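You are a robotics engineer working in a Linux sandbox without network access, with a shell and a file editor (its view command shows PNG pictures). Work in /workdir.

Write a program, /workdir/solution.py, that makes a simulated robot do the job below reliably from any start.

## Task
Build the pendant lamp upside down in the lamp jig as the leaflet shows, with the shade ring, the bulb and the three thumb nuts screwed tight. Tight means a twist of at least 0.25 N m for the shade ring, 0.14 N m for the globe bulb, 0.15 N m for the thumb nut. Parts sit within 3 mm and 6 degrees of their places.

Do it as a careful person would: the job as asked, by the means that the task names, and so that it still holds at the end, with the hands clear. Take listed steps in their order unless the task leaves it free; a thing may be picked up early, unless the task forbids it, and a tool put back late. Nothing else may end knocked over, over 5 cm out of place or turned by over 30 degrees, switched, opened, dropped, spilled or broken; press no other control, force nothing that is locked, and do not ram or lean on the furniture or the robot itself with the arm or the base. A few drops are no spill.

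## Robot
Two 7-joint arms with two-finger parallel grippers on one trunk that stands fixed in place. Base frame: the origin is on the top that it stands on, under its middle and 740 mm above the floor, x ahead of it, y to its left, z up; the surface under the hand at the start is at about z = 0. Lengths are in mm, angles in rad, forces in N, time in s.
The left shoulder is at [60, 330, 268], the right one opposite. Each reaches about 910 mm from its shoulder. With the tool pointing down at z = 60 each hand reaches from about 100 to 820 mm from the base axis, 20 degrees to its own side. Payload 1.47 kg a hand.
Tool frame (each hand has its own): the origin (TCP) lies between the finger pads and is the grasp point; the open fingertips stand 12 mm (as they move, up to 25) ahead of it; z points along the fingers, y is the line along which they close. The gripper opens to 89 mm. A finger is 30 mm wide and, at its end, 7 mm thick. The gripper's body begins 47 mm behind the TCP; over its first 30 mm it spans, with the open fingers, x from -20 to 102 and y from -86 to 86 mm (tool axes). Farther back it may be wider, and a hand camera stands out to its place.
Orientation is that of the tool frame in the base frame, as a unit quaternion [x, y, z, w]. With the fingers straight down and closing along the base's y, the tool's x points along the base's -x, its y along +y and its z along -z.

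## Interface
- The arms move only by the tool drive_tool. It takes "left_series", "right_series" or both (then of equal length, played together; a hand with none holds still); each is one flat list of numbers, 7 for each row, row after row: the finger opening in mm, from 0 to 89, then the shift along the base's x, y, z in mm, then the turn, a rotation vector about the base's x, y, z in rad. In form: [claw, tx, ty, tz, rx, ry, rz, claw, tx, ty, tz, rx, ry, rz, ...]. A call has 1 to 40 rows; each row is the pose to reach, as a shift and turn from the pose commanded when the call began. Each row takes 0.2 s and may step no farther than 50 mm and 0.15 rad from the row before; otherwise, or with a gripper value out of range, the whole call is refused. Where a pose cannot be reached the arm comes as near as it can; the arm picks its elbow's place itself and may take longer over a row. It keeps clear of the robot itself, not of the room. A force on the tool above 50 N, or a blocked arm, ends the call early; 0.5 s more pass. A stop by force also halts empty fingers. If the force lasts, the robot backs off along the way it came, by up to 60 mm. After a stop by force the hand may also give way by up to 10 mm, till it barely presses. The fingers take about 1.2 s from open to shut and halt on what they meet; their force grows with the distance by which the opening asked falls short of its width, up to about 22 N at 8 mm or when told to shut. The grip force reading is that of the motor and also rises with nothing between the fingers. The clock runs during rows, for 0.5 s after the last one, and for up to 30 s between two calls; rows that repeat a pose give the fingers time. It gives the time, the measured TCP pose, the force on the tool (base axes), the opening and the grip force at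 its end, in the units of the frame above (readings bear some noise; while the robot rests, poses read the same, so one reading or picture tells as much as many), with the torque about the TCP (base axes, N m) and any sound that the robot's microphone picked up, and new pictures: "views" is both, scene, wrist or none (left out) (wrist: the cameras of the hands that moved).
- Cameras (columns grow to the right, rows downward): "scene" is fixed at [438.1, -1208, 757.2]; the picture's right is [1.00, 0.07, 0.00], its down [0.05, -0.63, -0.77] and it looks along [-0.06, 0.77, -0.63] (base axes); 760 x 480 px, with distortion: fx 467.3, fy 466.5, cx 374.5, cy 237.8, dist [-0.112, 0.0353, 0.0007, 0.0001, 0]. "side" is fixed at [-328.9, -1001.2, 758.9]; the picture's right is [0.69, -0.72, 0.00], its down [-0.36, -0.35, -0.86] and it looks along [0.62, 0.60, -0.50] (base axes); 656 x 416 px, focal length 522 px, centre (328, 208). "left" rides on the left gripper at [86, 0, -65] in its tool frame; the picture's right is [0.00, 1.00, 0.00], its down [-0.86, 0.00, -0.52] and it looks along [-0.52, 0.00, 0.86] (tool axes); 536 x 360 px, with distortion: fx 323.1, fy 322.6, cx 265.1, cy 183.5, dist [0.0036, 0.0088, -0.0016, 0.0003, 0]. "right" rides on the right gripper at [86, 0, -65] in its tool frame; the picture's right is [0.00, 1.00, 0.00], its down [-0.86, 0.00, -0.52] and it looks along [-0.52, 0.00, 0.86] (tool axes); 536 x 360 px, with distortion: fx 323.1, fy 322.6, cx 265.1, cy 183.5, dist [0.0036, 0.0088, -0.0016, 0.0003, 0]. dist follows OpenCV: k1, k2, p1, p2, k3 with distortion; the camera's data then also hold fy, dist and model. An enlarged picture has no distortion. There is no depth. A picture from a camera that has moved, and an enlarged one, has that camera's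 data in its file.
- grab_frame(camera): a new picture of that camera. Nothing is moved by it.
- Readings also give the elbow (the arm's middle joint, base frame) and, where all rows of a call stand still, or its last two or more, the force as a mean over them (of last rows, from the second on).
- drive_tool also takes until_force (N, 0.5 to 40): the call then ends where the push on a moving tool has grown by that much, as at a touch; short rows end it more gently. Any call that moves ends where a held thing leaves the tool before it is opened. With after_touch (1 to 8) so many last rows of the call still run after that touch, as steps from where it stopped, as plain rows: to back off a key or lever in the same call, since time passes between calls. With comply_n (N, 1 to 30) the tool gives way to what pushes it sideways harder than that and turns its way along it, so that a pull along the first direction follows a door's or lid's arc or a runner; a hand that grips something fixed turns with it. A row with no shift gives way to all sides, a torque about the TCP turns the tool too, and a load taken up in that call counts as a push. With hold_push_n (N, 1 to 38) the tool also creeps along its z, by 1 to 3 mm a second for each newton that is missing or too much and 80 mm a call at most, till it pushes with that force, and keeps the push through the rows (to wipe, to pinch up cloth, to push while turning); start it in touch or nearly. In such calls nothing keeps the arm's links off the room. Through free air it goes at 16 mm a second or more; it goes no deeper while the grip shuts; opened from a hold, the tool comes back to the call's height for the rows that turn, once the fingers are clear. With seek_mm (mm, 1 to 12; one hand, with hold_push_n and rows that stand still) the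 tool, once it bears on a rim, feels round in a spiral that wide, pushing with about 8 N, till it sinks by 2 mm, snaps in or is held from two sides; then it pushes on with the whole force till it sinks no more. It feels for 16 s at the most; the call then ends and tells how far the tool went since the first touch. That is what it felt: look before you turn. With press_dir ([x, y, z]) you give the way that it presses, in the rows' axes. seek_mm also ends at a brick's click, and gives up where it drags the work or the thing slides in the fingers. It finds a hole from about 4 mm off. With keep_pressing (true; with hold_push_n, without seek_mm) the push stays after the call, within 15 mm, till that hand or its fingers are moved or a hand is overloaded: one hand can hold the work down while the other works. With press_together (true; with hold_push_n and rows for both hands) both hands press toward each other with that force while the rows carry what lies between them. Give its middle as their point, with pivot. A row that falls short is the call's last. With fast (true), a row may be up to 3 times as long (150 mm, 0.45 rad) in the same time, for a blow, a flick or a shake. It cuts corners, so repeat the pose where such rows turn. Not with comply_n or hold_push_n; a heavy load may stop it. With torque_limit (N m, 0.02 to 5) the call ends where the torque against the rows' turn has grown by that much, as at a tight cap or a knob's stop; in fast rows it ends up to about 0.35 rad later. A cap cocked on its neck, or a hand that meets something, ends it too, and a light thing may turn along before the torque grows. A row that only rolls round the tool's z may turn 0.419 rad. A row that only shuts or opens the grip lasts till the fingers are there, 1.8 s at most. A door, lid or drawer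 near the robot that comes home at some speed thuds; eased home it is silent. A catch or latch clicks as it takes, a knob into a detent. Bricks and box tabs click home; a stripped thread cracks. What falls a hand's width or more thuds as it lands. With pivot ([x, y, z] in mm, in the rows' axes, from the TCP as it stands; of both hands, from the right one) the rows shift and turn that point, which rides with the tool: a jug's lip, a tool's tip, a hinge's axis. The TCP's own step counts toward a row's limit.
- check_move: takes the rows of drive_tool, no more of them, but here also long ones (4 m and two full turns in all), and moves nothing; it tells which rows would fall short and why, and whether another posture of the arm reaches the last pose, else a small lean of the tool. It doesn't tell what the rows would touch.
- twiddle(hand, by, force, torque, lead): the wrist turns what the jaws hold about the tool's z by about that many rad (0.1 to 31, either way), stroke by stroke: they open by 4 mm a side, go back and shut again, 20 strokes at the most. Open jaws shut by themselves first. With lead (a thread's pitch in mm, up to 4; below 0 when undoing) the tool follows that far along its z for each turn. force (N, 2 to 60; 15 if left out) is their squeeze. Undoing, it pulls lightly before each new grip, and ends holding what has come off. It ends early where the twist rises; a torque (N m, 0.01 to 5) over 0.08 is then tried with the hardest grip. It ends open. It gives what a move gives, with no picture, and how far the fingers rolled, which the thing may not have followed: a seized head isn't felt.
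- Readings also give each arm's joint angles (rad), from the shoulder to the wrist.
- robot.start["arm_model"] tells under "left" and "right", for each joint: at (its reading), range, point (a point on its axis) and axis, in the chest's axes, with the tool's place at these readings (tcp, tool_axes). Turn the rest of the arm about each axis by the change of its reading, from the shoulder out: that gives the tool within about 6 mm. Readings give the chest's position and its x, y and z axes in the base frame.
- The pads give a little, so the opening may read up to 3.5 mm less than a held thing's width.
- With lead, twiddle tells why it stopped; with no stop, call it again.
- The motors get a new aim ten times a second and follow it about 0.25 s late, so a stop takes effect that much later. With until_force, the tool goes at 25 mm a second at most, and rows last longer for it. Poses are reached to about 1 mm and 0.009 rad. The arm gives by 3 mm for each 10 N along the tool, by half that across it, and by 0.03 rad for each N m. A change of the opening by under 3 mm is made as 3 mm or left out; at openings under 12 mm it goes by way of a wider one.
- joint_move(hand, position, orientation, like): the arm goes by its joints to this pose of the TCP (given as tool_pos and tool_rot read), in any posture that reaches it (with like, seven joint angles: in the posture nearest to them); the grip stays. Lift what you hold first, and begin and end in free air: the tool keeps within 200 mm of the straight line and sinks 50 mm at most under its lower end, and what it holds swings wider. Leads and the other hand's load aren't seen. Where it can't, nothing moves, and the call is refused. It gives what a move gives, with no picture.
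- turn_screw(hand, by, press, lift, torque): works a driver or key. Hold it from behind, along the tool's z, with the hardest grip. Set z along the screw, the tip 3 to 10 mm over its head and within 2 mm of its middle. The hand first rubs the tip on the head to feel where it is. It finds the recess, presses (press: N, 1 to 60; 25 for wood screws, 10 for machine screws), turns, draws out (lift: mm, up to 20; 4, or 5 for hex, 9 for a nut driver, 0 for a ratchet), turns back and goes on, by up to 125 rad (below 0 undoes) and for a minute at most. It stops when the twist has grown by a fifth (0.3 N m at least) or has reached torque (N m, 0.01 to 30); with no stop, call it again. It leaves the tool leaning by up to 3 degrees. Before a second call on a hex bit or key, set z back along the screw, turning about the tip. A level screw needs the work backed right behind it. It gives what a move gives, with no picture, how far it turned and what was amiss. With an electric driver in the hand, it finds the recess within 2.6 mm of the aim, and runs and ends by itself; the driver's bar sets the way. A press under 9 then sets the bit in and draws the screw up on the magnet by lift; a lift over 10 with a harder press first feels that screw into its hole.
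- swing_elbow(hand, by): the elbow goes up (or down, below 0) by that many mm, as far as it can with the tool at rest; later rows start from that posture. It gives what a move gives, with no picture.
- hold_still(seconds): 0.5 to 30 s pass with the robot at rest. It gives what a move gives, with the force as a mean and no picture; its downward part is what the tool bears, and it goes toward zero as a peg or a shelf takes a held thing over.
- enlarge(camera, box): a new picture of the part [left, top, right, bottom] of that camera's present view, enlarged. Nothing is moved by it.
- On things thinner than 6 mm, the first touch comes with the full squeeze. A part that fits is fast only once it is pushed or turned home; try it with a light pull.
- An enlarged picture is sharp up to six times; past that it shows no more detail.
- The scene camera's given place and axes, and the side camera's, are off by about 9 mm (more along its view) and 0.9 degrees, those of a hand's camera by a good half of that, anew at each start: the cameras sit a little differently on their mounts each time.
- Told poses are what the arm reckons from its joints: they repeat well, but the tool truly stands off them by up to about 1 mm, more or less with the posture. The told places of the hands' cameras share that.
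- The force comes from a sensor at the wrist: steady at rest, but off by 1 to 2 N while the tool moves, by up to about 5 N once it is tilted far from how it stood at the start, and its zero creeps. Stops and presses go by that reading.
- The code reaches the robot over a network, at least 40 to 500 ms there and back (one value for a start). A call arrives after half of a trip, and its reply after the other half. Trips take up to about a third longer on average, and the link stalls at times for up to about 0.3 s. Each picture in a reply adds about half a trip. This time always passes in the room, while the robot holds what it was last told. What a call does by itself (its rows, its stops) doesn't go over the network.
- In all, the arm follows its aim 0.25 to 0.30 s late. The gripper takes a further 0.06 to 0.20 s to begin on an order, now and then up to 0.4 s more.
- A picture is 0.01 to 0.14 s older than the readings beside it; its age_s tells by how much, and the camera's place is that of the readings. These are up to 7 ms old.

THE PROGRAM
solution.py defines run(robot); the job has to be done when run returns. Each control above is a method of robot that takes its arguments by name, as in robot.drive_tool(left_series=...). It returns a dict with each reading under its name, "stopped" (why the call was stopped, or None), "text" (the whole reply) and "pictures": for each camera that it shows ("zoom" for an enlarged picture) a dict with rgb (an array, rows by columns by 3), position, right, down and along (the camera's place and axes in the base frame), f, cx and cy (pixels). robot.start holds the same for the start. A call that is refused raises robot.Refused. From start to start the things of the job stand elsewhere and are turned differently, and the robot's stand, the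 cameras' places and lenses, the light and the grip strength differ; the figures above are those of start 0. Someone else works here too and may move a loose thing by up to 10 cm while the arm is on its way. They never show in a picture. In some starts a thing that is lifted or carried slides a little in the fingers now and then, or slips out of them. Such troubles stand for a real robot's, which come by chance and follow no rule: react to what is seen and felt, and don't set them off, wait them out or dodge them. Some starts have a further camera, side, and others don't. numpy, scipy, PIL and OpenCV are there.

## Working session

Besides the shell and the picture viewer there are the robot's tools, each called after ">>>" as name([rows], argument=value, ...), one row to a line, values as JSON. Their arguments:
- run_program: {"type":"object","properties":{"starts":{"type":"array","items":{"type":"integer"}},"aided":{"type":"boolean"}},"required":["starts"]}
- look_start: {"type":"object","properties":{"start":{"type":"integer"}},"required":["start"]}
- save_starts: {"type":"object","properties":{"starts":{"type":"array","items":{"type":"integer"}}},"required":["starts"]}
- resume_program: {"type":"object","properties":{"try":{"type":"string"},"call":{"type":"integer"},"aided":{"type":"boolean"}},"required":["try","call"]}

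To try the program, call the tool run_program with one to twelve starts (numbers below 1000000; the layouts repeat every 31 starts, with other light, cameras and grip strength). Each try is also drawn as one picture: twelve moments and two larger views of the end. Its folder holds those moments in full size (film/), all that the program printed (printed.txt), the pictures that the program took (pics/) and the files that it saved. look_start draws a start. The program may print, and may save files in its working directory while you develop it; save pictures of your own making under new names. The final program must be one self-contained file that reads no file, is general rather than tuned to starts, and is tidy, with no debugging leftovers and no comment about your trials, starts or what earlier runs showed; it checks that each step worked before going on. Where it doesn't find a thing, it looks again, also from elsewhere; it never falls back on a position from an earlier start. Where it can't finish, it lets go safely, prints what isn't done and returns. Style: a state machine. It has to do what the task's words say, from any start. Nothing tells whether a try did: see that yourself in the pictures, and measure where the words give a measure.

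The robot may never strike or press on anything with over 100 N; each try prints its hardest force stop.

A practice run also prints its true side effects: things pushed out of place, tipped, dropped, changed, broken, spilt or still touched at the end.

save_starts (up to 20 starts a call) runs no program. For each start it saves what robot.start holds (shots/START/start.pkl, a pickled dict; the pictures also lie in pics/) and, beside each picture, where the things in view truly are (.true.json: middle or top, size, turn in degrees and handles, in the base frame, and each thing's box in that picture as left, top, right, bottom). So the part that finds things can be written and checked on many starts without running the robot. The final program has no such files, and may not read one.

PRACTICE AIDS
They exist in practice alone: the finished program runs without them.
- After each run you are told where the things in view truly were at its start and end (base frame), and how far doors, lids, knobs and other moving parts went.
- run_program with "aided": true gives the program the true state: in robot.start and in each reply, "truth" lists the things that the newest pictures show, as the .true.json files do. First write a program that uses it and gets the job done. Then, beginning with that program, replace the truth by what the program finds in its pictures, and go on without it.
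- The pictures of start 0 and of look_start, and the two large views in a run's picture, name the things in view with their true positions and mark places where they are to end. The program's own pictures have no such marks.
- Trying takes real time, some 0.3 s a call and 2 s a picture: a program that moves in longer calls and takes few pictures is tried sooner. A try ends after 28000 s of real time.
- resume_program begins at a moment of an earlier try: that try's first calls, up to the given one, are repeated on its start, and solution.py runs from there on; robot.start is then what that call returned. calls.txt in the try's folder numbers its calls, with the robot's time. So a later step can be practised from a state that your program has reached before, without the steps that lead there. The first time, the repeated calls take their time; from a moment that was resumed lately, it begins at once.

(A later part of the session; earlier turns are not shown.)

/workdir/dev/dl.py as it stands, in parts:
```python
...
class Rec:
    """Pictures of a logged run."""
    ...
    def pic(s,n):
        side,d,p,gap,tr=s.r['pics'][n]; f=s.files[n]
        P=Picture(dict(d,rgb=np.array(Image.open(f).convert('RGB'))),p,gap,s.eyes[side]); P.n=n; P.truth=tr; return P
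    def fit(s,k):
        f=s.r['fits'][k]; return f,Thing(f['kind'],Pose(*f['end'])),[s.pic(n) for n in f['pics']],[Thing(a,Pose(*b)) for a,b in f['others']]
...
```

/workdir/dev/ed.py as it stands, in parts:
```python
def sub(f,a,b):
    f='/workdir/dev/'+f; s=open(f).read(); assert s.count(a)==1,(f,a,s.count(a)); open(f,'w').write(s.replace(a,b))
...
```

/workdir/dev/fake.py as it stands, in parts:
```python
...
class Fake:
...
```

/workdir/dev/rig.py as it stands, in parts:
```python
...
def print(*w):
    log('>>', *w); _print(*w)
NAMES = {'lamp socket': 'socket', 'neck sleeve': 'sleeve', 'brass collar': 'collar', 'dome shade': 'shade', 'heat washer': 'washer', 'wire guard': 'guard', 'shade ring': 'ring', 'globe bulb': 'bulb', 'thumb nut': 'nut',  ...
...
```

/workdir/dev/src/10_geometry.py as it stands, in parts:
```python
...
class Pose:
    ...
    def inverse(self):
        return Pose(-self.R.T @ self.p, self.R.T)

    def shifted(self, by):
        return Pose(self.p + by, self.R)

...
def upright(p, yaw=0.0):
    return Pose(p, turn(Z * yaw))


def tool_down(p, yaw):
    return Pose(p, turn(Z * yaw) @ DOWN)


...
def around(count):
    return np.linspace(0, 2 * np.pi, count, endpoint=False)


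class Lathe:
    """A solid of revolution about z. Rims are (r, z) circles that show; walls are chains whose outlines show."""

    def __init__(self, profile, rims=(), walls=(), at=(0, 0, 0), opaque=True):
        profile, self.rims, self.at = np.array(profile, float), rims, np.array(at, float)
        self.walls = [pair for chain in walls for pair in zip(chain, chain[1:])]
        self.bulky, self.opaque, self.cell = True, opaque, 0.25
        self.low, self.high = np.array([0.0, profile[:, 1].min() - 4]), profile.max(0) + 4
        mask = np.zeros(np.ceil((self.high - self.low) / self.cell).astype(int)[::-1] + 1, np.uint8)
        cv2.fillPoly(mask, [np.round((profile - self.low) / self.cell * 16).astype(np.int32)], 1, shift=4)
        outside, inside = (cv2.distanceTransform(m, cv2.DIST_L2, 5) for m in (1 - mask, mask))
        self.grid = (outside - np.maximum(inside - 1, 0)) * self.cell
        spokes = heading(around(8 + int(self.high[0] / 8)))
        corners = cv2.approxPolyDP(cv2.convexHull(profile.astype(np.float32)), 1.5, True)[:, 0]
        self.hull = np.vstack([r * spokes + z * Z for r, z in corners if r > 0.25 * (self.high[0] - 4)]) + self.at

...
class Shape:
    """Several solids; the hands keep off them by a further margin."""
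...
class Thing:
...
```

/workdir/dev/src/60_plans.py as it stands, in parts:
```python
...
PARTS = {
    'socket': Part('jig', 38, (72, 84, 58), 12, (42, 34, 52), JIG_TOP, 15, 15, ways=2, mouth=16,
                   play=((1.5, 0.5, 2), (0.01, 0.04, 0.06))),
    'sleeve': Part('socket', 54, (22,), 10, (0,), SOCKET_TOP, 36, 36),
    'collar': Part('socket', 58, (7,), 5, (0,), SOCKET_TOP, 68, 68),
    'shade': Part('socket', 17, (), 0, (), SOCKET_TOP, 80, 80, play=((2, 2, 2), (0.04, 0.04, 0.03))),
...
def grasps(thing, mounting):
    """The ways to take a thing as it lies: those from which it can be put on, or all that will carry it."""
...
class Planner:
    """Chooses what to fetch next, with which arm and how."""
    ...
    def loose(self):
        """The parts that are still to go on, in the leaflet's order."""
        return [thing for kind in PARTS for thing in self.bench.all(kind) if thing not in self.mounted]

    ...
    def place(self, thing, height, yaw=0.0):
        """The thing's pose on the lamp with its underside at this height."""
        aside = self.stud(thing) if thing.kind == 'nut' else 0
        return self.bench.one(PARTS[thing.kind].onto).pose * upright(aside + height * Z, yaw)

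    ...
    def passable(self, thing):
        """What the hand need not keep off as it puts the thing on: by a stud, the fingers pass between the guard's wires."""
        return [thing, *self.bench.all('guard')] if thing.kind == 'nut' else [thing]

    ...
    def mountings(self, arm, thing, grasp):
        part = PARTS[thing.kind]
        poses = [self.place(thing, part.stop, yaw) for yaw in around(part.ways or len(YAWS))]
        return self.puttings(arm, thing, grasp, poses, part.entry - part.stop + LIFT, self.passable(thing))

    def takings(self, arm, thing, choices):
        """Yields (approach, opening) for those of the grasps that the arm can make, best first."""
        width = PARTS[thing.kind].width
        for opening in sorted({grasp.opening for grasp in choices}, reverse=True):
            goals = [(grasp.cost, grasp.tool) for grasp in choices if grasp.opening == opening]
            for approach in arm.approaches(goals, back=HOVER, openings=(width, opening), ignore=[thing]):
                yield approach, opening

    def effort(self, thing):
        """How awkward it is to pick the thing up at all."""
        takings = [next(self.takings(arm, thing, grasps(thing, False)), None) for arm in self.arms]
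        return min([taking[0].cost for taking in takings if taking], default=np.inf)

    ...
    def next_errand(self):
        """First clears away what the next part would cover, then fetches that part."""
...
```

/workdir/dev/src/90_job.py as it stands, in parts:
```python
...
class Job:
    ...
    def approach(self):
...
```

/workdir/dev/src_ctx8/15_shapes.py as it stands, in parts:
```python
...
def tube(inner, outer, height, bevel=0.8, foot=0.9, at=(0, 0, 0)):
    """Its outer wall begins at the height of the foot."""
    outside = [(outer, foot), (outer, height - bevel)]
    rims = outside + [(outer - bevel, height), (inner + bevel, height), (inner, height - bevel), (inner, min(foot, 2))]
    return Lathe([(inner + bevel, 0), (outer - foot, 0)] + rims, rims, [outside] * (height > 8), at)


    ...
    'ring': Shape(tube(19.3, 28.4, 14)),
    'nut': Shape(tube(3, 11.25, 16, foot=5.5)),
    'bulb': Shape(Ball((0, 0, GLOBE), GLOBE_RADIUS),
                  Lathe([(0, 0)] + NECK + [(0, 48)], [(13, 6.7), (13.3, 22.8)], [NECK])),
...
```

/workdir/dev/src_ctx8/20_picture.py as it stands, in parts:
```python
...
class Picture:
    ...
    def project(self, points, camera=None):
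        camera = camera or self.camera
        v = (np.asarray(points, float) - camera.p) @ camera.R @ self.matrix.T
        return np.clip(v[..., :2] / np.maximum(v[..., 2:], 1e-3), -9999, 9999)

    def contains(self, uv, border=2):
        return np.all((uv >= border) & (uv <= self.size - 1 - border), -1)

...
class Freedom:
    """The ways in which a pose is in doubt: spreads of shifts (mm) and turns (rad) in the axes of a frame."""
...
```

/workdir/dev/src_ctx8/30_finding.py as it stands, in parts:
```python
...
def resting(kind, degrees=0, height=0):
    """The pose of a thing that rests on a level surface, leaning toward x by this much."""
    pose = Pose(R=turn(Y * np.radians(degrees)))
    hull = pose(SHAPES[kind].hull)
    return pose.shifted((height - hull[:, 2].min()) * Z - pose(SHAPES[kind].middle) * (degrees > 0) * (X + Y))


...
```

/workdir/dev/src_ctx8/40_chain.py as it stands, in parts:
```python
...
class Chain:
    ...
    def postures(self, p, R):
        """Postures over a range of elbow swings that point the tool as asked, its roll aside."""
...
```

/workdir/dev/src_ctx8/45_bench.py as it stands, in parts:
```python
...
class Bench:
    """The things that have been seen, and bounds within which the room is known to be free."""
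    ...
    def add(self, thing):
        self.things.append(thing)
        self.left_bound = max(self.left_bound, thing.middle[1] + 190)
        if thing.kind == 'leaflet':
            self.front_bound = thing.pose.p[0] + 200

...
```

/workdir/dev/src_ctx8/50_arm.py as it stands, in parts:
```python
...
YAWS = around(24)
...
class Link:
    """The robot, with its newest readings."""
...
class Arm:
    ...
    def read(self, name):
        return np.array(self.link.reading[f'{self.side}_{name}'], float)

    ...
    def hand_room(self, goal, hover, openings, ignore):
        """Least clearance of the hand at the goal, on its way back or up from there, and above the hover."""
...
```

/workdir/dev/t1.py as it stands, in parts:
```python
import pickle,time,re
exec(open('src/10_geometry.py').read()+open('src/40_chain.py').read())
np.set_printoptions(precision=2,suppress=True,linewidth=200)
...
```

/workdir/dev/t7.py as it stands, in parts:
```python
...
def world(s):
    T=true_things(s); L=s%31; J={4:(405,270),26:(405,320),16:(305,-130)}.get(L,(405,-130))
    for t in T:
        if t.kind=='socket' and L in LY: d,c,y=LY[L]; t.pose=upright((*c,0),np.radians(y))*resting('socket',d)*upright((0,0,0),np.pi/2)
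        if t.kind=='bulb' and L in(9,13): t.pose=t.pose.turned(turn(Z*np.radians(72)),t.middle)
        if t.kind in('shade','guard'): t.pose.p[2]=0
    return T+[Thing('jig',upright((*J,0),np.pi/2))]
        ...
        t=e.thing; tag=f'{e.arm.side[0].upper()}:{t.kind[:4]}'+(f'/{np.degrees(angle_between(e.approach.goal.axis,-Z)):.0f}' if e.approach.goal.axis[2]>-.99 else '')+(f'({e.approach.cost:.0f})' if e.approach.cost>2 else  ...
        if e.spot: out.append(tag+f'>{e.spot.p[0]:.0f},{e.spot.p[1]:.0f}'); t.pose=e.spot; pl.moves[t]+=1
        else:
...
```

```bash
cd /workdir && cat > /tmp/p2.py <<'EOF'
exec(open('/workdir/dev/ed.py').read())
sub('src/10_geometry.py',"[pair for chain in walls for pair in zip(chain, chain[1:])]","[pair for line in walls for pair in zip(line, line[1:])]")
sub('src/10_geometry.py',"walls are chains whose outlines show","walls are (r, z) lines whose outlines show")
sub('src/15_shapes.py',"    'nut': Shape(tube(3, 11.25, 16, foot=5.5)),\n","    'nut': Shape(Lathe([(3, 0)] + KNURL, [(3.3, 0)] + KNURL, [KNURL[:2], KNURL[2:4]])),\n")
sub('src/15_shapes.py',"ARCH = ","KNURL = [(6.4, 0), (6.4, 5.2), (11.1, 5.3), (11.2, 15.2), (10.45, 16), (3.8, 16), (3, 15.2)]\nARCH = ")
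sub('t7.py',"pl.moves[t]+=1","pl.spent_spots[t].append(t.middle)")
EOF
python3 /tmp/p2.py && cat > dev/c8.py <<'EOF'
exec(open('/workdir/dev/dl.py').read())
S=pickle.load(open('/workdir/dev/drops.pkl','rb')); Rs={}
def tryall(kind,p,c,rests,others=()):
    out=[]
    for deg in rests:
        best=(0,None,0)
        for yaw in around(8 if 0<deg<180 else 1):
            t=Thing(kind,upright(np.array(c)*(1,1,0),yaw)*resting(kind,deg)); fr=Freedom(upright(t.middle),(3,3,0.7),(0,0,0.35*(0<deg<180)))
            pose,q,n=fit(t,[p],fr,others)
            if q>best[0]: best=(q,pose,n)
        out.append(best)
    return out
if __name__=='__main__' and sys.argv[0].endswith('c8.py'):
  for run,n,x in S:
    k=NAMES[x['name']]; R=Rs.setdefault(run,Rec(run)); tp=R.r['pics'][n][2]; p=R.pic(n)
    if not p.contains(p.project(np.array(x['centre'])),10): continue
    t0=time.time(); o=tryall(k,p,x['centre'],(0,54,90,180) if k=='nut' else (0,90))
    print(run[4:],n,k,'z',round(tp[2]),'tilt',x['tilt'],'cz',x['centre'][2],' '.join(f'{q:.2f}/{c}' for q,_,c in o),f'{time.time()-t0:.1f}s')
EOF
python3 dev/c8.py
```

```text
start0 3 sleeve z 330 tilt 0 cz 16.0 0.68/371 0.49/259 0.6s
start0 3 nut z 330 tilt 0 cz 8.0 0.65/149 0.55/150 0.53/141 0.47/144 0.5s
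start0 3 nut z 330 tilt 0 cz 8.0 0.59/150 0.49/147 0.41/142 0.40/144 0.5s
start0 3 nut z 330 tilt 0 cz 8.0 0.65/149 0.53/143 0.50/151 0.48/144 0.6s
start0 5 sleeve z 329 tilt 0 cz 16.0 0.67/143 0.61/42 0.4s
start0 5 nut z 329 tilt 0 cz 8.0 0.68/152 0.59/140 0.56/145 0.50/143 0.8s
start0 5 nut z 329 tilt 0 cz 8.0 0.66/145 0.60/143 0.46/141 0.46/147 0.5s
start0 5 nut z 329 tilt 0 cz 8.0 0.68/150 0.59/143 0.53/143 0.49/145 0.6s
start0 7 nut z 330 tilt 0 cz 8.0 0.69/149 0.59/144 0.50/142 0.47/149 0.5s
start0 17 nut z 330 tilt 0 cz 8.0 0.75/150 0.62/146 0.58/152 0.54/145 0.5s
start0 19 sleeve z 330 tilt 0 cz 16.0 0.67/374 0.47/178 0.5s
start0 19 nut z 330 tilt 0 cz 8.0 0.71/152 0.63/148 0.58/141 0.56/142 0.6s
start0 19 nut z 330 tilt 0 cz 8.0 0.63/42 0.67/34 0.65/36 0.55/40 0.4s
start0 19 nut z 330 tilt 0 cz 8.0 0.72/153 0.60/153 0.57/144 0.54/139 0.8s
start0 23 nut z 108 tilt 0 cz 8.0 0.53/142 0.49/142 0.35/159 0.25/139 0.5s
start0 37 nut z 301 tilt 180 cz 8.0 0.66/150 0.57/151 0.48/143 0.60/145 0.5s
start0 39 nut z 100 tilt 180 cz 8.0 0.47/141 0.47/141 0.47/135 0.63/140 0.5s
start0 43 nut z 100 tilt 180 cz 8.0 0.48/142 0.49/142 0.50/145 0.67/138 0.5s
start0 49 nut z 108 tilt 0 cz 8.0 0.62/141 0.56/142 0.42/138 0.34/140 0.5s
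start1 3 sleeve z 330 tilt 0 cz 16.0 0.50/386 0.31/336 0.4s
start1 3 nut z 330 tilt 0 cz 8.0 0.55/115 0.49/120 0.39/106 0.36/130 0.4s
start1 5 sleeve z 330 tilt 0 cz 16.0 0.50/385 0.35/199 0.5s
start1 5 nut z 330 tilt 0 cz 8.0 0.56/153 0.51/143 0.49/144 0.43/140 0.5s
start1 5 nut z 330 tilt 0 cz 8.0 0.44/155 0.50/142 0.42/143 0.41/139 0.5s
start1 5 nut z 330 tilt 0 cz 8.0 0.54/142 0.51/146 0.43/140 0.39/143 0.5s
start1 7 sleeve z 330 tilt 0 cz 16.0 0.52/386 0.35/190 0.4s
start1 7 nut z 330 tilt 0 cz 8.0 0.54/143 0.50/144 0.43/139 0.40/141 0.6s
start1 9 sleeve z 330 tilt 0 cz 16.0 0.49/381 0.32/162 0.4s
start1 15 nut z 330 tilt 0 cz 8.0 0.61/142 0.58/146 0.43/142 0.41/143 0.5s
start1 17 nut z 330 tilt 0 cz 8.0 0.62/148 0.52/143 0.50/141 0.46/143 0.5s
start1 17 nut z 330 tilt 0 cz 8.0 0.60/148 0.53/148 0.47/142 0.45/143 0.5s
start1 19 nut z 330 tilt 0 cz 8.0 0.59/149 0.53/143 0.48/144 0.46/144 0.6s
start1 19 nut z 330 tilt 0 cz 8.0 0.61/145 0.56/148 0.46/141 0.43/142 0.5s
start1 19 nut z 330 tilt 0 cz 8.0 0.00/0 0.00/0 0.00/0 0.00/0 0.0s
start1 23 nut z 107 tilt 0 cz 8.0 0.60/141 0.52/141 0.42/138 0.34/139 0.5s
start1 34 nut z 300 tilt 90 cz 10.0 0.41/150 0.41/154 0.48/140 0.38/142 0.6s
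start1 34 nut z 300 tilt 0 cz 8.0 0.61/145 0.57/146 0.47/140 0.43/142 0.6s
start1 34 nut z 300 tilt 0 cz 8.0 0.00/0 0.00/0 0.00/0 0.00/0 0.1s
start1 36 nut z 99 tilt 90 cz 10.0 0.30/141 0.40/142 0.49/142 0.36/141 0.4s
start1 38 nut z 100 tilt 90 cz 10.0 0.38/141 0.37/142 0.49/138 0.37/140 0.4s
start1 43 nut z 108 tilt 0 cz 8.0 0.57/142 0.50/143 0.39/138 0.36/140 0.4s
start12 3 nut z 331 tilt 0 cz 8.0 0.65/148 0.52/143 0.43/141 0.45/148 0.5s
start12 3 nut z 331 tilt 0 cz 8.0 0.65/152 0.47/153 0.43/143 0.48/146 0.5s
start12 5 sleeve z 331 tilt 0 cz 16.0 0.73/366 0.45/252 0.5s
start12 5 nut z 331 tilt 0 cz 8.0 0.66/154 0.57/153 0.53/144 0.49/141 0.5s
start12 5 nut z 331 tilt 0 cz 8.0 0.65/145 0.60/142 0.44/141 0.45/144 0.5s
start12 5 nut z 331 tilt 0 cz 8.0 0.69/150 0.47/154 0.45/140 0.47/144 0.4s
start12 7 nut z 330 tilt 0 cz 8.0 0.67/149 0.52/145 0.45/142 0.42/146 0.5s
start12 7 nut z 330 tilt 0 cz 8.0 0.74/147 0.62/143 0.52/140 0.49/148 0.5s
start12 9 nut z 330 tilt 0 cz 8.0 0.68/147 0.57/142 0.48/140 0.43/147 0.5s
start12 17 sleeve z 330 tilt 0 cz 16.0 0.70/353 0.48/229 0.5s
start12 17 nut z 330 tilt 0 cz 8.0 0.68/145 0.63/148 0.52/139 0.48/144 0.6s
start12 19 sleeve z 330 tilt 0 cz 16.0 0.65/375 0.42/285 0.5s
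start12 19 nut z 330 tilt 0 cz 8.0 0.65/142 0.58/146 0.47/139 0.45/143 0.5s
start12 19 nut z 330 tilt 0 cz 8.0 0.54/157 0.54/153 0.48/149 0.50/140 0.5s
start12 23 sleeve z 108 tilt 0 cz 16.0 0.59/217 0.39/152 0.4s
start12 23 nut z 108 tilt 0 cz 8.0 0.60/141 0.54/141 0.37/142 0.36/139 0.5s
start12 34 sleeve z 300 tilt 0 cz 16.0 0.65/381 0.40/184 0.5s
start12 34 nut z 300 tilt 90 cz 10.0 0.51/146 0.52/150 0.59/141 0.51/146 0.5s
start12 34 nut z 300 tilt 0 cz 8.0 0.64/155 0.60/149 0.51/147 0.49/139 0.7s
start12 34 nut z 300 tilt 0 cz 8.0 0.61/159 0.58/152 0.53/143 0.49/137 0.7s
start12 36 sleeve z 100 tilt 0 cz 16.0 0.58/127 0.45/61 0.2s
start12 36 nut z 100 tilt 90 cz 10.0 0.36/141 0.40/142 0.51/141 0.39/139 0.6s
start12 38 sleeve z 100 tilt 0 cz 16.0 0.55/266 0.31/298 0.3s
start12 38 nut z 100 tilt 90 cz 10.0 0.38/142 0.39/141 0.55/157 0.38/139 0.5s
start12 42 nut z 108 tilt 0 cz 8.0 0.58/141 0.55/142 0.37/140 0.38/140 0.5s
start12 42 nut z 108 tilt 0 cz 8.0 0.00/0 0.00/0 0.00/0 0.00/0 0.0s
start12 53 nut z 300 tilt 90 cz 10.0 0.39/151 0.44/148 0.52/136 0.43/141 0.4s
start12 53 nut z 300 tilt 0 cz 8.0 0.73/142 0.66/142 0.48/142 0.47/141 0.4s
start12 55 nut z 100 tilt 90 cz 10.0 0.43/141 0.40/153 0.59/159 0.37/140 0.5s
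start12 55 nut z 100 tilt 0 cz 8.0 0.66/142 0.51/139 0.48/136 0.45/141 0.6s
start12 57 nut z 100 tilt 90 cz 10.0 0.32/141 0.40/143 0.59/144 0.39/139 0.5s
start12 57 nut z 100 tilt 0 cz 8.0 0.56/143 0.46/142 0.37/141 0.36/141 0.4s
start12 59 nut z 108 tilt 90 cz 10.0 0.39/148 0.42/153 0.53/141 0.38/142 0.5s
start12 59 nut z 108 tilt 0 cz 8.0 0.62/141 0.55/141 0.44/143 0.36/140 0.5s
start2 5 nut z 330 tilt 0 cz 8.0 0.63/142 0.61/142 0.48/141 0.45/141 0.5s
start2 7 sleeve z 330 tilt 0 cz 16.0 0.60/378 0.44/372 0.4s
start2 7 nut z 330 tilt 0 cz 8.0 0.64/142 0.61/143 0.47/141 0.42/141 0.7s
start2 7 nut z 330 tilt 0 cz 8.0 0.58/154 0.52/152 0.48/144 0.48/141 0.6s
start2 9 sleeve z 330 tilt 0 cz 16.0 0.58/380 0.38/257 0.5s
start2 15 nut z 330 tilt 0 cz 8.0 0.72/147 0.63/142 0.47/143 0.43/151 0.5s
start2 17 sleeve z 330 tilt 0 cz 16.0 0.67/200 0.47/167 0.3s
start2 17 nut z 330 tilt 0 cz 8.0 0.71/142 0.69/146 0.52/139 0.46/141 0.6s
start2 17 nut z 330 tilt 0 cz 8.0 0.67/149 0.57/153 0.53/144 0.48/144 0.5s
start2 19 sleeve z 330 tilt 0 cz 16.0 0.69/362 0.43/252 0.5s
start2 19 nut z 330 tilt 0 cz 8.0 0.70/142 0.65/142 0.49/138 0.43/141 0.5s
start2 19 nut z 330 tilt 0 cz 8.0 0.00/0 0.00/0 0.00/0 0.00/0 0.0s
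start2 19 nut z 330 tilt 0 cz 8.0 0.68/149 0.57/181 0.53/144 0.51/144 0.6s
start2 24 nut z 109 tilt 0 cz 8.0 0.56/141 0.51/143 0.36/137 0.32/140 0.5s
start2 37 sleeve z 300 tilt 0 cz 16.0 0.62/372 0.45/288 0.5s
start2 37 nut z 300 tilt 90 cz 10.0 0.41/146 0.44/143 0.51/142 0.40/146 0.5s
start2 37 nut z 300 tilt 0 cz 8.0 0.60/143 0.56/142 0.44/139 0.37/142 0.5s
start2 37 nut z 300 tilt 0 cz 8.0 0.60/157 0.56/154 0.48/141 0.48/139 0.5s
start2 39 nut z 100 tilt 90 cz 10.0 0.30/141 0.37/142 0.50/141 0.36/140 0.5s
start2 41 nut z 100 tilt 90 cz 10.0 0.34/142 0.37/142 0.50/139 0.37/140 0.6s
start2 41 nut z 100 tilt 0 cz 8.0 0.58/134 0.42/133 0.39/129 0.40/130 0.5s
start2 43 nut z 109 tilt 0 cz 8.0 0.55/146 0.40/142 0.39/137 0.39/143 0.5s
start2 57 sleeve z 300 tilt 0 cz 16.0 0.54/364 0.39/252 0.5s
start2 57 nut z 300 tilt 90 cz 10.0 0.46/148 0.46/145 0.55/141 0.41/149 0.5s
start2 57 nut z 300 tilt 0 cz 8.0 0.62/39 0.59/39 0.63/22 0.48/44 0.3s
start2 59 nut z 100 tilt 90 cz 10.0 0.30/141 0.34/145 0.59/140 0.35/140 0.6s
start2 61 nut z 100 tilt 90 cz 10.0 0.38/142 0.41/144 0.49/138 0.37/141 0.6s
start2 66 sleeve z 109 tilt 0 cz 16.0 0.63/220 0.35/126 0.4s
start2 66 nut z 109 tilt 0 cz 8.0 0.60/141 0.55/144 0.38/139 0.35/140 0.5s
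start2 77 sleeve z 300 tilt 0 cz 16.0 0.72/362 0.45/250 0.6s
start2 77 nut z 300 tilt 90 cz 10.0 0.36/143 0.41/150 0.59/153 0.40/143 0.5s
start2 77 nut z 300 tilt 90 cz 10.0 0.41/150 0.46/153 0.48/140 0.44/141 0.5s
start2 79 nut z 100 tilt 90 cz 10.0 0.31/141 0.38/147 0.51/131 0.36/141 0.5s
start2 81 nut z 100 tilt 90 cz 10.0 0.42/142 0.43/149 0.56/159 0.38/140 0.5s
start2 84 sleeve z 112 tilt 0 cz 16.0 0.51/380 0.26/247 0.5s
start2 97 sleeve z 300 tilt 158 cz 25.0 0.43/383 0.42/249 0.5s
start2 97 nut z 300 tilt 90 cz 10.0 0.36/145 0.42/143 0.63/142 0.39/147 0.5s
start2 97 nut z 300 tilt 90 cz 10.0 0.40/147 0.42/142 0.52/135 0.41/149 0.5s
start2 99 sleeve z 100 tilt 158 cz 25.0 0.27/379 0.28/203 0.4s
start2 99 nut z 100 tilt 90 cz 10.0 0.40/151 0.47/150 0.62/149 0.41/140 0.6s
start2 99 nut z 100 tilt 90 cz 10.0 0.43/154 0.47/153 0.58/143 0.40/139 0.6s
start2 101 sleeve z 100 tilt 158 cz 25.0 0.28/380 0.32/246 0.5s
start2 101 nut z 100 tilt 90 cz 10.0 0.22/147 0.31/161 0.49/125 0.33/144 0.5s
start2 101 nut z 100 tilt 90 cz 10.0 0.00/0 0.00/0 0.00/0 0.00/0 0.1s
start3 3 sleeve z 330 tilt 0 cz 16.0 0.67/361 0.45/252 0.5s
start3 3 nut z 330 tilt 0 cz 8.0 0.67/149 0.56/143 0.53/139 0.49/145 0.5s
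start3 3 nut z 330 tilt 0 cz 8.0 0.63/142 0.60/142 0.45/141 0.41/141 0.5s
start3 5 sleeve z 330 tilt 0 cz 16.0 0.00/0 0.00/0 0.0s
start3 5 nut z 330 tilt 0 cz 8.0 0.71/149 0.59/143 0.55/144 0.53/144 0.5s
start3 5 nut z 330 tilt 0 cz 8.0 0.63/142 0.60/142 0.46/141 0.43/141 0.5s
start3 5 nut z 330 tilt 0 cz 8.0 0.66/152 0.55/152 0.54/144 0.51/144 0.6s
start3 7 nut z 330 tilt 0 cz 8.0 0.60/150 0.47/146 0.42/141 0.41/144 0.5s
start3 13 sleeve z 330 tilt 0 cz 16.0 0.65/382 0.38/256 0.4s
start3 17 sleeve z 330 tilt 0 cz 16.0 0.62/382 0.34/252 0.4s
start3 17 nut z 330 tilt 0 cz 8.0 0.74/151 0.60/144 0.58/145 0.54/143 0.5s
start3 19 sleeve z 329 tilt 0 cz 16.0 0.68/379 0.45/370 0.5s
start3 19 nut z 329 tilt 0 cz 8.0 0.70/154 0.62/153 0.58/149 0.54/142 0.5s
start3 19 nut z 329 tilt 0 cz 8.0 0.58/157 0.55/142 0.53/142 0.56/140 0.5s
start3 19 nut z 329 tilt 0 cz 8.0 0.70/152 0.58/143 0.57/149 0.53/142 0.6s
start3 23 nut z 108 tilt 0 cz 8.0 0.58/141 0.52/141 0.39/140 0.29/140 0.5s
start3 37 sleeve z 300 tilt 0 cz 16.0 0.60/383 0.36/250 0.4s
start3 37 nut z 300 tilt 90 cz 10.0 0.43/146 0.46/145 0.57/141 0.42/148 0.5s
start3 39 sleeve z 100 tilt 0 cz 16.0 0.54/209 0.33/164 0.4s
start3 39 nut z 100 tilt 90 cz 10.0 0.32/141 0.43/142 0.54/143 0.41/140 0.5s
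start3 41 nut z 100 tilt 90 cz 10.0 0.35/142 0.39/136 0.52/138 0.42/141 0.5s
start3 43 nut z 109 tilt 0 cz 8.0 0.63/142 0.53/141 0.42/139 0.35/138 0.5s
start3 56 nut z 300 tilt 90 cz 10.0 0.41/148 0.46/149 0.48/140 0.40/146 0.5s
start3 56 nut z 300 tilt 0 cz 8.0 0.68/154 0.58/155 0.51/141 0.51/140 0.5s
start3 58 nut z 100 tilt 90 cz 10.0 0.37/141 0.43/141 0.56/159 0.37/141 0.5s
start3 60 nut z 100 tilt 90 cz 10.0 0.37/142 0.41/142 0.51/138 0.38/140 0.5s
start3 64 nut z 108 tilt 0 cz 8.0 0.60/141 0.56/142 0.39/138 0.36/140 0.5s
start3 76 sleeve z 300 tilt 0 cz 16.0 0.64/381 0.38/256 0.4s
start3 76 nut z 300 tilt 90 cz 10.0 0.31/146 0.44/147 0.64/151 0.42/146 0.5s
start3 79 nut z 101 tilt 90 cz 10.0 0.41/91 0.47/112 0.55/76 0.42/87 0.6s
start3 79 nut z 101 tilt 90 cz 10.0 0.08/141 0.28/133 0.10/138 0.07/140 0.5s
start3 83 nut z 101 tilt 90 cz 10.0 0.31/148 0.34/152 0.48/139 0.35/140 0.6s
start3 83 nut z 101 tilt 90 cz 10.0 0.40/142 0.41/141 0.53/137 0.39/140 0.5s
start3 86 sleeve z 112 tilt 0 cz 16.0 0.56/381 0.27/245 0.4s
start3 86 nut z 112 tilt 90 cz 10.0 0.43/152 0.47/152 0.54/139 0.40/138 0.6s
start3 86 nut z 112 tilt 90 cz 10.0 0.50/65 0.59/36 0.58/35 0.45/51 0.4s
start3 97 sleeve z 300 tilt 180 cz 16.0 0.63/381 0.40/257 0.6s
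start3 99 sleeve z 100 tilt 180 cz 16.0 0.51/380 0.27/358 0.5s
start3 101 sleeve z 100 tilt 180 cz 16.0 0.49/380 0.28/246 0.9s
start5 5 nut z 330 tilt 0 cz 8.0 0.73/148 0.62/143 0.52/141 0.49/151 1.1s
start5 7 sleeve z 330 tilt 0 cz 16.0 0.71/362 0.47/252 0.4s
start5 7 nut z 330 tilt 0 cz 8.0 0.62/152 0.57/143 0.53/144 0.46/144 0.5s
start5 7 nut z 330 tilt 0 cz 8.0 0.68/145 0.63/143 0.46/141 0.45/144 0.4s
start5 7 nut z 330 tilt 0 cz 8.0 0.71/153 0.58/152 0.55/143 0.53/144 0.5s
start5 9 nut z 330 tilt 0 cz 8.0 0.29/149 0.38/172 0.43/161 0.28/144 0.5s
start5 9 nut z 330 tilt 0 cz 8.0 0.60/149 0.48/147 0.42/142 0.39/142 0.4s
start5 9 nut z 330 tilt 0 cz 8.0 0.00/0 0.00/0 0.00/0 0.00/0 0.0s
start5 17 sleeve z 329 tilt 0 cz 16.0 0.65/379 0.42/199 0.5s
start5 17 nut z 329 tilt 0 cz 8.0 0.67/150 0.56/146 0.54/139 0.48/146 0.5s
start5 19 sleeve z 329 tilt 0 cz 16.0 0.65/381 0.42/259 0.6s
start5 19 nut z 329 tilt 0 cz 8.0 0.61/152 0.53/151 0.55/151 0.49/142 0.6s
start5 19 nut z 329 tilt 0 cz 8.0 0.00/0 0.00/0 0.00/0 0.00/0 0.0s
start5 19 nut z 329 tilt 0 cz 8.0 0.69/152 0.57/152 0.55/143 0.54/145 0.5s
start5 23 nut z 108 tilt 0 cz 8.0 0.60/149 0.45/150 0.40/143 0.47/141 0.6s
start5 35 sleeve z 300 tilt 0 cz 16.0 0.64/381 0.40/267 0.5s
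start5 35 nut z 300 tilt 90 cz 10.0 0.35/148 0.42/156 0.59/155 0.39/150 0.4s
start5 37 nut z 100 tilt 90 cz 10.0 0.40/142 0.44/142 0.49/138 0.39/141 0.5s
start5 39 nut z 99 tilt 90 cz 10.0 0.34/142 0.38/142 0.52/141 0.40/139 0.5s
start5 43 nut z 108 tilt 0 cz 8.0 0.61/142 0.55/142 0.40/142 0.36/139 0.7s
start5 55 nut z 300 tilt 0 cz 8.0 0.59/149 0.53/146 0.42/142 0.41/147 0.6s
start5 57 nut z 100 tilt 0 cz 8.0 0.55/142 0.54/141 0.38/139 0.36/140 0.5s
start5 59 nut z 100 tilt 0 cz 8.0 0.65/141 0.52/141 0.41/143 0.34/139 0.5s
start5 62 nut z 108 tilt 0 cz 8.0 0.62/141 0.57/141 0.41/141 0.33/139 0.4s
start5 75 nut z 300 tilt 0 cz 8.0 0.71/41 0.76/22 0.69/24 0.55/43 0.3s
start5 75 nut z 300 tilt 90 cz 10.0 0.37/147 0.43/142 0.59/136 0.39/148 0.5s
start5 77 nut z 99 tilt 90 cz 10.0 0.36/141 0.39/142 0.52/142 0.38/140 0.5s
start5 79 nut z 99 tilt 0 cz 8.0 0.00/0 0.00/0 0.00/0 0.00/0 0.0s
start5 79 nut z 99 tilt 90 cz 10.0 0.38/142 0.42/142 0.56/142 0.39/139 0.9s
start5 85 sleeve z 113 tilt 0 cz 16.0 0.53/382 0.29/160 0.6s
start7 3 nut z 330 tilt 0 cz 8.0 0.00/0 0.00/0 0.00/0 0.00/0 0.1s
start7 3 nut z 330 tilt 0 cz 8.0 0.66/142 0.63/146 0.49/139 0.46/143 1.3s
start7 5 sleeve z 330 tilt 0 cz 16.0 0.75/329 0.51/158 0.4s
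start7 5 nut z 330 tilt 0 cz 8.0 0.68/153 0.59/142 0.55/148 0.52/141 0.6s
start7 5 nut z 330 tilt 0 cz 8.0 0.68/155 0.60/154 0.51/144 0.51/141 0.6s
start7 5 nut z 330 tilt 0 cz 8.0 0.71/143 0.63/146 0.49/139 0.48/142 0.6s
start7 7 nut z 330 tilt 0 cz 8.0 0.69/151 0.56/178 0.52/144 0.50/143 0.5s
start7 13 nut z 330 tilt 0 cz 8.0 0.67/147 0.57/158 0.53/141 0.49/143 0.5s
start7 17 sleeve z 330 tilt 0 cz 16.0 0.68/379 0.45/370 0.5s
start7 17 nut z 330 tilt 0 cz 8.0 0.00/0 0.00/0 0.00/0 0.00/0 0.0s
start7 19 sleeve z 329 tilt 0 cz 16.0 0.67/380 0.42/361 0.4s
start7 19 nut z 329 tilt 0 cz 8.0 0.63/153 0.59/155 0.51/141 0.50/139 0.5s
start7 19 nut z 329 tilt 0 cz 8.0 0.68/149 0.56/181 0.54/142 0.52/144 0.5s
start7 19 nut z 329 tilt 0 cz 8.0 0.62/155 0.64/153 0.59/151 0.56/139 0.6s
start7 24 nut z 102 tilt 0 cz 8.0 0.62/154 0.47/149 0.42/142 0.42/138 0.5s
start7 39 sleeve z 300 tilt 0 cz 16.0 0.71/362 0.41/255 0.6s
start7 39 nut z 300 tilt 54 cz 10.0 0.46/151 0.57/159 0.46/143 0.43/141 0.4s
start7 39 nut z 300 tilt 0 cz 8.0 0.71/144 0.56/181 0.53/139 0.49/144 0.5s
start7 41 nut z 100 tilt 54 cz 10.0 0.54/141 0.60/141 0.39/143 0.33/140 0.5s
start7 43 nut z 101 tilt 54 cz 10.0 0.34/141 0.62/157 0.39/138 0.36/141 0.5s
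start7 47 nut z 108 tilt 0 cz 8.0 0.60/142 0.57/142 0.39/142 0.35/140 0.5s
start7 59 nut z 300 tilt 180 cz 8.0 0.63/149 0.54/150 0.46/140 0.58/141 0.4s
start7 61 nut z 100 tilt 180 cz 8.0 0.47/141 0.48/141 0.45/142 0.65/140 0.5s
start7 63 sleeve z 100 tilt 0 cz 16.0 0.64/266 0.39/107 0.4s
start7 63 nut z 100 tilt 180 cz 8.0 0.53/142 0.45/154 0.47/143 0.61/139 0.5s
start7 66 nut z 108 tilt 0 cz 8.0 0.60/142 0.55/141 0.38/143 0.35/138 0.6s
start8 3 sleeve z 330 tilt 0 cz 16.0 0.61/292 0.36/129 0.4s
start8 3 nut z 330 tilt 0 cz 8.0 0.65/142 0.61/146 0.49/141 0.44/143 0.6s
start8 3 nut z 330 tilt 0 cz 8.0 0.60/151 0.47/151 0.41/143 0.41/147 0.7s
start8 5 sleeve z 330 tilt 0 cz 16.0 0.64/381 0.40/198 0.6s
start8 5 nut z 330 tilt 0 cz 8.0 0.68/152 0.57/151 0.54/145 0.50/142 0.6s
start8 5 nut z 330 tilt 0 cz 8.0 0.68/146 0.59/149 0.50/141 0.47/144 0.5s
start8 5 nut z 330 tilt 0 cz 8.0 0.66/148 0.53/145 0.45/142 0.43/145 0.5s
start8 7 sleeve z 330 tilt 0 cz 16.0 0.66/383 0.38/253 0.4s
start8 7 nut z 330 tilt 0 cz 8.0 0.65/122 0.61/122 0.40/106 0.36/128 0.4s
start8 7 nut z 330 tilt 0 cz 8.0 0.72/148 0.62/142 0.52/141 0.50/149 0.5s
start8 9 nut z 330 tilt 0 cz 8.0 0.65/150 0.46/154 0.44/143 0.43/140 0.5s
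start8 17 nut z 330 tilt 0 cz 8.0 0.00/0 0.00/0 0.00/0 0.00/0 0.0s
start8 19 sleeve z 330 tilt 0 cz 16.0 0.00/0 0.00/0 0.0s
start8 19 nut z 330 tilt 0 cz 8.0 0.61/153 0.57/154 0.52/149 0.48/141 0.6s
start8 19 nut z 330 tilt 0 cz 8.0 0.58/155 0.58/156 0.53/145 0.49/142 0.5s
start8 23 sleeve z 108 tilt 0 cz 16.0 0.58/186 0.36/134 0.3s
start8 23 nut z 108 tilt 0 cz 8.0 0.55/148 0.40/143 0.37/141 0.35/141 0.4s
```

```bash
cd /workdir && (python3 dev/t7.py $(seq 0 2 30) > /tmp/t7a.txt 2>&1 & python3 dev/t7.py $(seq 1 2 29) > /tmp/t7b.txt 2>&1; wait); cat /tmp/t7a.txt /tmp/t7b.txt | sort -n | sed -e 's/[LR]:\(slee\|coll\|wash\|ring\|guar\|nut\) //g' | cut -c1-260
```

```text
0 27s/5 R:sock/42 R:slee[2] R:coll/30(5)[2] R:wash>360,110 R:bulb/17(3)>431,-438 L:nut/15(5)>200,-50 L:nut>500,70 L:shad/43 L:wash[3] R:bulb/58 R:nut(3) R:nut
1 19s/3 R:sock/42 R:slee(2)[2] R:wash>260,71 L:ring(2)>200,-49 L:nut>320,151 R:nut/30(4)>360,-349 L:shad/43 L:wash[3] R:bulb>539,-444 R:bulb/58 R:nut
2 17s/2 L:sock/42 L:slee[2] L:wash>380,119 L:ring>480,79 L:shad/43 L:wash[3] R:bulb>359,-376 R:bulb/58 R:nut/15(5)>360,-411 R:nut/15(3)>200,-50 R:nut
3 24s/3 R:sock/42 R:slee[2] L:wash>200,37 L:ring(3)>480,77 R:bulb(4)>391,-411 R:nut(3)>200,-63 L:nut>320,157 L:shad/42 L:wash[3] R:bulb/58 R:nut
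4 30s/6 L:sock/42 L:slee/15(3)[2] R:coll/30(10) L:wash>320,508 L:ring>360,48 R:nut>260,108 R:nut/15(5)>240,28 L:shad/42 L:wash[3] L:bulb/31(3)>371,80 L:bulb/52 L:nut(2)
5 23s/4 R:sock/42 R:slee[2] L:coll(4) L:wash>340,124 L:nut/15(4)>200,-56 L:nut>260,44 L:shad/43 L:wash[3] R:bulb>379,-312 R:bulb/52 R:nut(5)>360,-393 R:nut
6 18s/3 L:sock/42 R:slee(3)[2] R:wash>360,122 R:ring>500,82 L:nut>220,-18 L:shad/42 L:wash[3] R:bulb/31(3)>371,-426 R:bulb/58 L:nut(3) R:nut
7 23s/3 R:sock/42 R:slee[2] L:coll(2) L:wash>300,128 L:ring/15(4)>220,-12 R:bulb/17>359,-328 R:nut>320,-472 R:shad/43 R:wash[3] R:bulb/58 R:nut/30(5)>180,-52 L:nut/15(3)>240,8 R:nut
8 17s/3 L:sock/42 L:slee(6)[2] L:wash>200,-17 R:bulb/17>359,-312 R:nut>400,-457 L:shad/43 L:wash[3] L:ring/15(3)>200,-17 R:bulb/58 R:nut/15(7)>180,-57 R:nut(2)
9 20s/2 R:sock/14(3) R:slee[2] R:wash>260,71 R:ring/15(2)>180,11 R:nut>360,-349 L:shad/43 L:wash[3] R:bulb/20(3)>539,-364 R:bulb/52(3) R:nut/15(3)>200,-63 L:nut
10 16s/3 R:sock/31(7)>375,-464 R:sock/53 R:slee[2] L:wash>180,60 L:nut>340,100 L:shad/42 R:wash[3] R:bulb/20>359,-375 R:bulb/58 R:nut/15(3)>320,-475 R:nut/30(7)>360,-384 R:nut
11 16s/2 R:sock/42 L:slee(2)[2] L:wash>300,79 L:ring>500,99 R:bulb/20>459,-436 R:shad/43 R:wash[3] R:bulb/58 R:nut/15(3)>220,-10 L:nut[2]
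12 16s/3 R:sock/42 L:slee[2] L:wash>300,153 L:ring(2)>500,73 R:bulb/17>219,-502 L:shad/43 R:wash[3] R:bulb/58 R:nut(2) R:nut
13 15s/2 R:sock R:slee[2] L:wash>260,100 R:ring>340,-440 R:nut>220,-20 R:shad/43 R:wash[3] R:bulb/58(5) L:nut(3)
14 15s/2 R:sock/42 R:slee[2] L:wash>180,-22 L:ring>400,98 R:nut>540,-462 L:shad/43 L:wash[3] R:bulb/58 R:nut
15 16s/3 R:sock/31(6)>515,-487 R:sock/53 L:slee[2] R:wash>200,77 R:nut>480,77 R:shad/42 R:wash[3] R:bulb/58 R:nut(3) R:nut
16 25s/3 R:sock/42 R:slee(2)[3] R:coll(4)[2] R:nut>340,111 L:nut(2)>520,111 R:nut>500,-469 R:shad/42 R:wash[3] R:ring/15(3)>420,91 R:bulb/20(4)>419,47 L:bulb/52 STUCK nut
17 18s/3 R:sock/42 R:slee[2] R:wash>420,87 L:nut/15(3)>200,-13 R:nut(2)>380,-353 R:shad/43 L:wash[3] R:bulb/58(5) R:nut
18 18s/3 R:sock/42 R:slee/30(5)[2] L:nut>180,-22 L:shad/42 L:wash(3)[3] R:ring/30(4)>440,-462 R:bulb/58(3) R:nut/30(4)>220,36 R:nut(2)
19 22s/3 R:sock/36(9)>391,126 R:sock/53 L:slee(2)[2] R:wash>360,126 R:ring>480,106 L:nut>180,-54 L:shad/43 L:wash[3] L:bulb(5)>179,-199 R:bulb/52 L:nut/30(4)>180,1 L:nut(2)
20 20s/3 R:sock/42 R:slee/15(4)[2] R:wash>380,95 L:ring>200,-45 R:bulb/17(3)>359,-301 L:nut>260,35 R:nut>340,-465 R:nut/15(3)>280,-525 R:shad/43 R:wash[3] R:bulb/52 R:nut
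21 18s/3 R:sock/42 L:slee(2)[2] L:wash>380,123 R:bulb/31(5)>539,-453 R:nut>220,-17 L:shad/43 L:wash[3] R:bulb/58 R:nut/15(7)>180,-90 L:nut[2] R:nut/15(4)>180,-90 L:nut
22 25s/4 R:sock/42 L:slee[2] R:coll/15(7) R:wash>260,72 L:ring>200,-48 L:nut>500,72 L:nut/15(6)>520,152 L:shad/43 L:wash[3] R:bulb/26(5)>359,-304 R:bulb/58 R:nut/30(7)>200,-50 L:nut
23 17s/3 R:sock/42 L:slee[2] L:wash>300,136 L:ring>500,76 R:bulb/31(4)>359,-299 L:shad/42 L:wash[3] R:bulb/58 R:guar(4) L:nut(3) L:nut(2) L:nut/15(6)>180,-50 L:nut
24 15s/3 R:sock/42 R:slee[2] R:nut>340,-470 R:nut>200,-50 R:shad/42 R:wash[3] R:ring(4) R:bulb/58(2) R:nut
25 13s/3 L:sock/31(6)>375,120 L:sock/53 L:slee[2] L:coll(2) L:wash>360,83 R:bulb/58(3)>311,-505 L:shad/42 L:wash[3] R:bulb/58 R:nut(3) R:nut
26 23s/4 L:sock/42 L:slee/15(6)[2] L:coll/15(5)[2] L:wash>280,608 L:ring/15(2)>520,508 L:nut(2)>380,88 L:shad/42(2) L:wash[3] L:bulb/31(4)>371,-84 R:bulb/52 L:nut
27 19s/3 R:sock/42 R:slee[2] L:wash>240,53 L:ring(2)>180,-47 L:nut>480,73 R:nut(4)>360,-387 L:shad/43 L:wash[3] R:bulb/58 R:nut(3) R:nut
28 22s/3 R:sock/42 L:slee[2] L:wash>240,26 L:ring>500,66 L:nut(2)>180,-54 L:shad/42 L:wash[3] R:bulb/52 R:nut/30(5)>220,-10 L:nut(4)
29 18s/3 R:sock/42 R:slee/30(4)[2] R:coll/30(7)[2] R:wash>420,123 R:bulb/17>531,31 R:nut>320,123 L:nut>240,63 L:shad/43 L:wash[3] L:ring(2) R:bulb/58 R:nut
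30 19s/2 R:nut(3)>440,-436 R:sock>575,-480 R:sock/53 L:slee[2] R:wash>180,4 L:ring>440,84 R:bulb/26(7)>571,-444 R:nut>380,-356 L:shad/42 L:wash[3] R:bulb/52 R:nut(3) R:nut
```

```bash
cd /workdir
cat > /tmp/q1.py <<'EOF'
import sys; sys.argv=['x']
exec(open('/workdir/dev/t7.py').read())
s=16
link=Link(Fake(s)); bench=Bench(); L,R=Arm(link,'left',bench),Arm(link,'right',bench); L.other,R.other=R,L
for t in world(s): bench.add(t)
pl=Planner(bench,[L,R])
while pl.loose:
    e=pl.next_errand()
    if e is None: break
    t=e.thing
    if e.spot: t.pose=e.spot; pl.spent_spots[t].append(t.middle)
    else:
        g=e.approach.goal.inverse()*t.pose; m=next(pl.mountings(e.arm,t,g)); t.pose=(m.goal*g).shifted(Z*(PARTS[t.kind].seat-PARTS[t.kind].stop-3)); pl.mounted.append(t)
    e.arm.parked=False; e.arm.other.parked=True
print([(t.kind,t.pose.p.round(),round(np.degrees(t.pose.yaw))) for t in bench.things if t.kind in('nut','guard','shade','jig')])
t=pl.loose[0]; print('effort',pl.effort(t), 'stud', pl.place(t,0).p)
for a in (L,R):
    tk=list(islice(pl.takings(a,t,grasps(t,True)),8)); print(a.side,len(tk),a.chain.shoulder)
    goals=[tool_down(pl.place(t,30).p,y) for y in YAWS]
    print([round(a.hand_room(g,g.shifted(55*Z),(22,34),pl.passable(t))) for g in goals]); print([len(a.postures(g,pl.passable(t))) for g in goals])
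    q=a.chain.postures(goals[0].p,goals[0].R); print(q)
EOF
python3 /tmp/q1.py
```

```text
[('shade', array([ 305., -130.,   95.]), 90), ('guard', array([ 305., -130.,  175.]), -30), ('nut', array([ 400., -185.,  178.]), -150), ('nut', array([305., -20., 178.]), -150), ('nut', array([ 500., -469.,    0.]), -51), ('jig', array([ 305., -130.,    0.]), 90)]
effort 0.26274750494058247 stud [ 209.74 -185.    175.  ]
left 0 [ 59.77 330.12 268.  ]
[6, 6, 6, 6, 6, 6, 6, 6, 6, 6, 6, 6, 6, 6, 6, 6, 6, 6, 6, 6, 6, 6, 6, 6]
[10, 0, 0, 0, 0, 0, 10, 10, 10, 10, 10, 10, 10, 10, 10, 10, 10, 9, 7, 4, 7, 10, 10, 10]
[[ 0.26  0.56  1.25  1.78 -0.57  1.22  0.  ]
 [ 0.42  0.4   1.    1.8  -0.37  1.15  0.  ]
 [ 0.62  0.32  0.75  1.8  -0.24  1.12  0.  ]
 [ 0.84  0.27  0.5   1.81 -0.14  1.1   0.  ]
 [ 1.06  0.25  0.25  1.81 -0.07  1.1   0.  ]
 [ 1.29  0.24  0.    1.81 -0.    1.09  0.  ]
 [ 1.51  0.25 -0.25  1.81  0.07  1.1   0.  ]
 [ 1.74  0.27 -0.5   1.81  0.14  1.1   0.  ]
 [ 1.95  0.32 -0.75  1.8   0.24  1.12  0.  ]
 [ 2.15  0.4  -1.    1.79  0.37  1.15  0.  ]
 [ 2.31  0.57 -1.25  1.78  0.57  1.22  0.  ]]
right 8 [  60.03 -329.88  268.  ]
[6, 6, 6, 6, 6, 6, 6, 6, 6, 6, 6, 6, 6, 6, 6, 6, 6, 6, 6, 6, 6, 6, 6, 6]
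[0, 0, 0, 0, 0, 0, 0, 0, 0, 0, 0, 0, 0, 0, 0, 0, 0, 0, 0, 0, 0, 0, 0, 0]
[]
```

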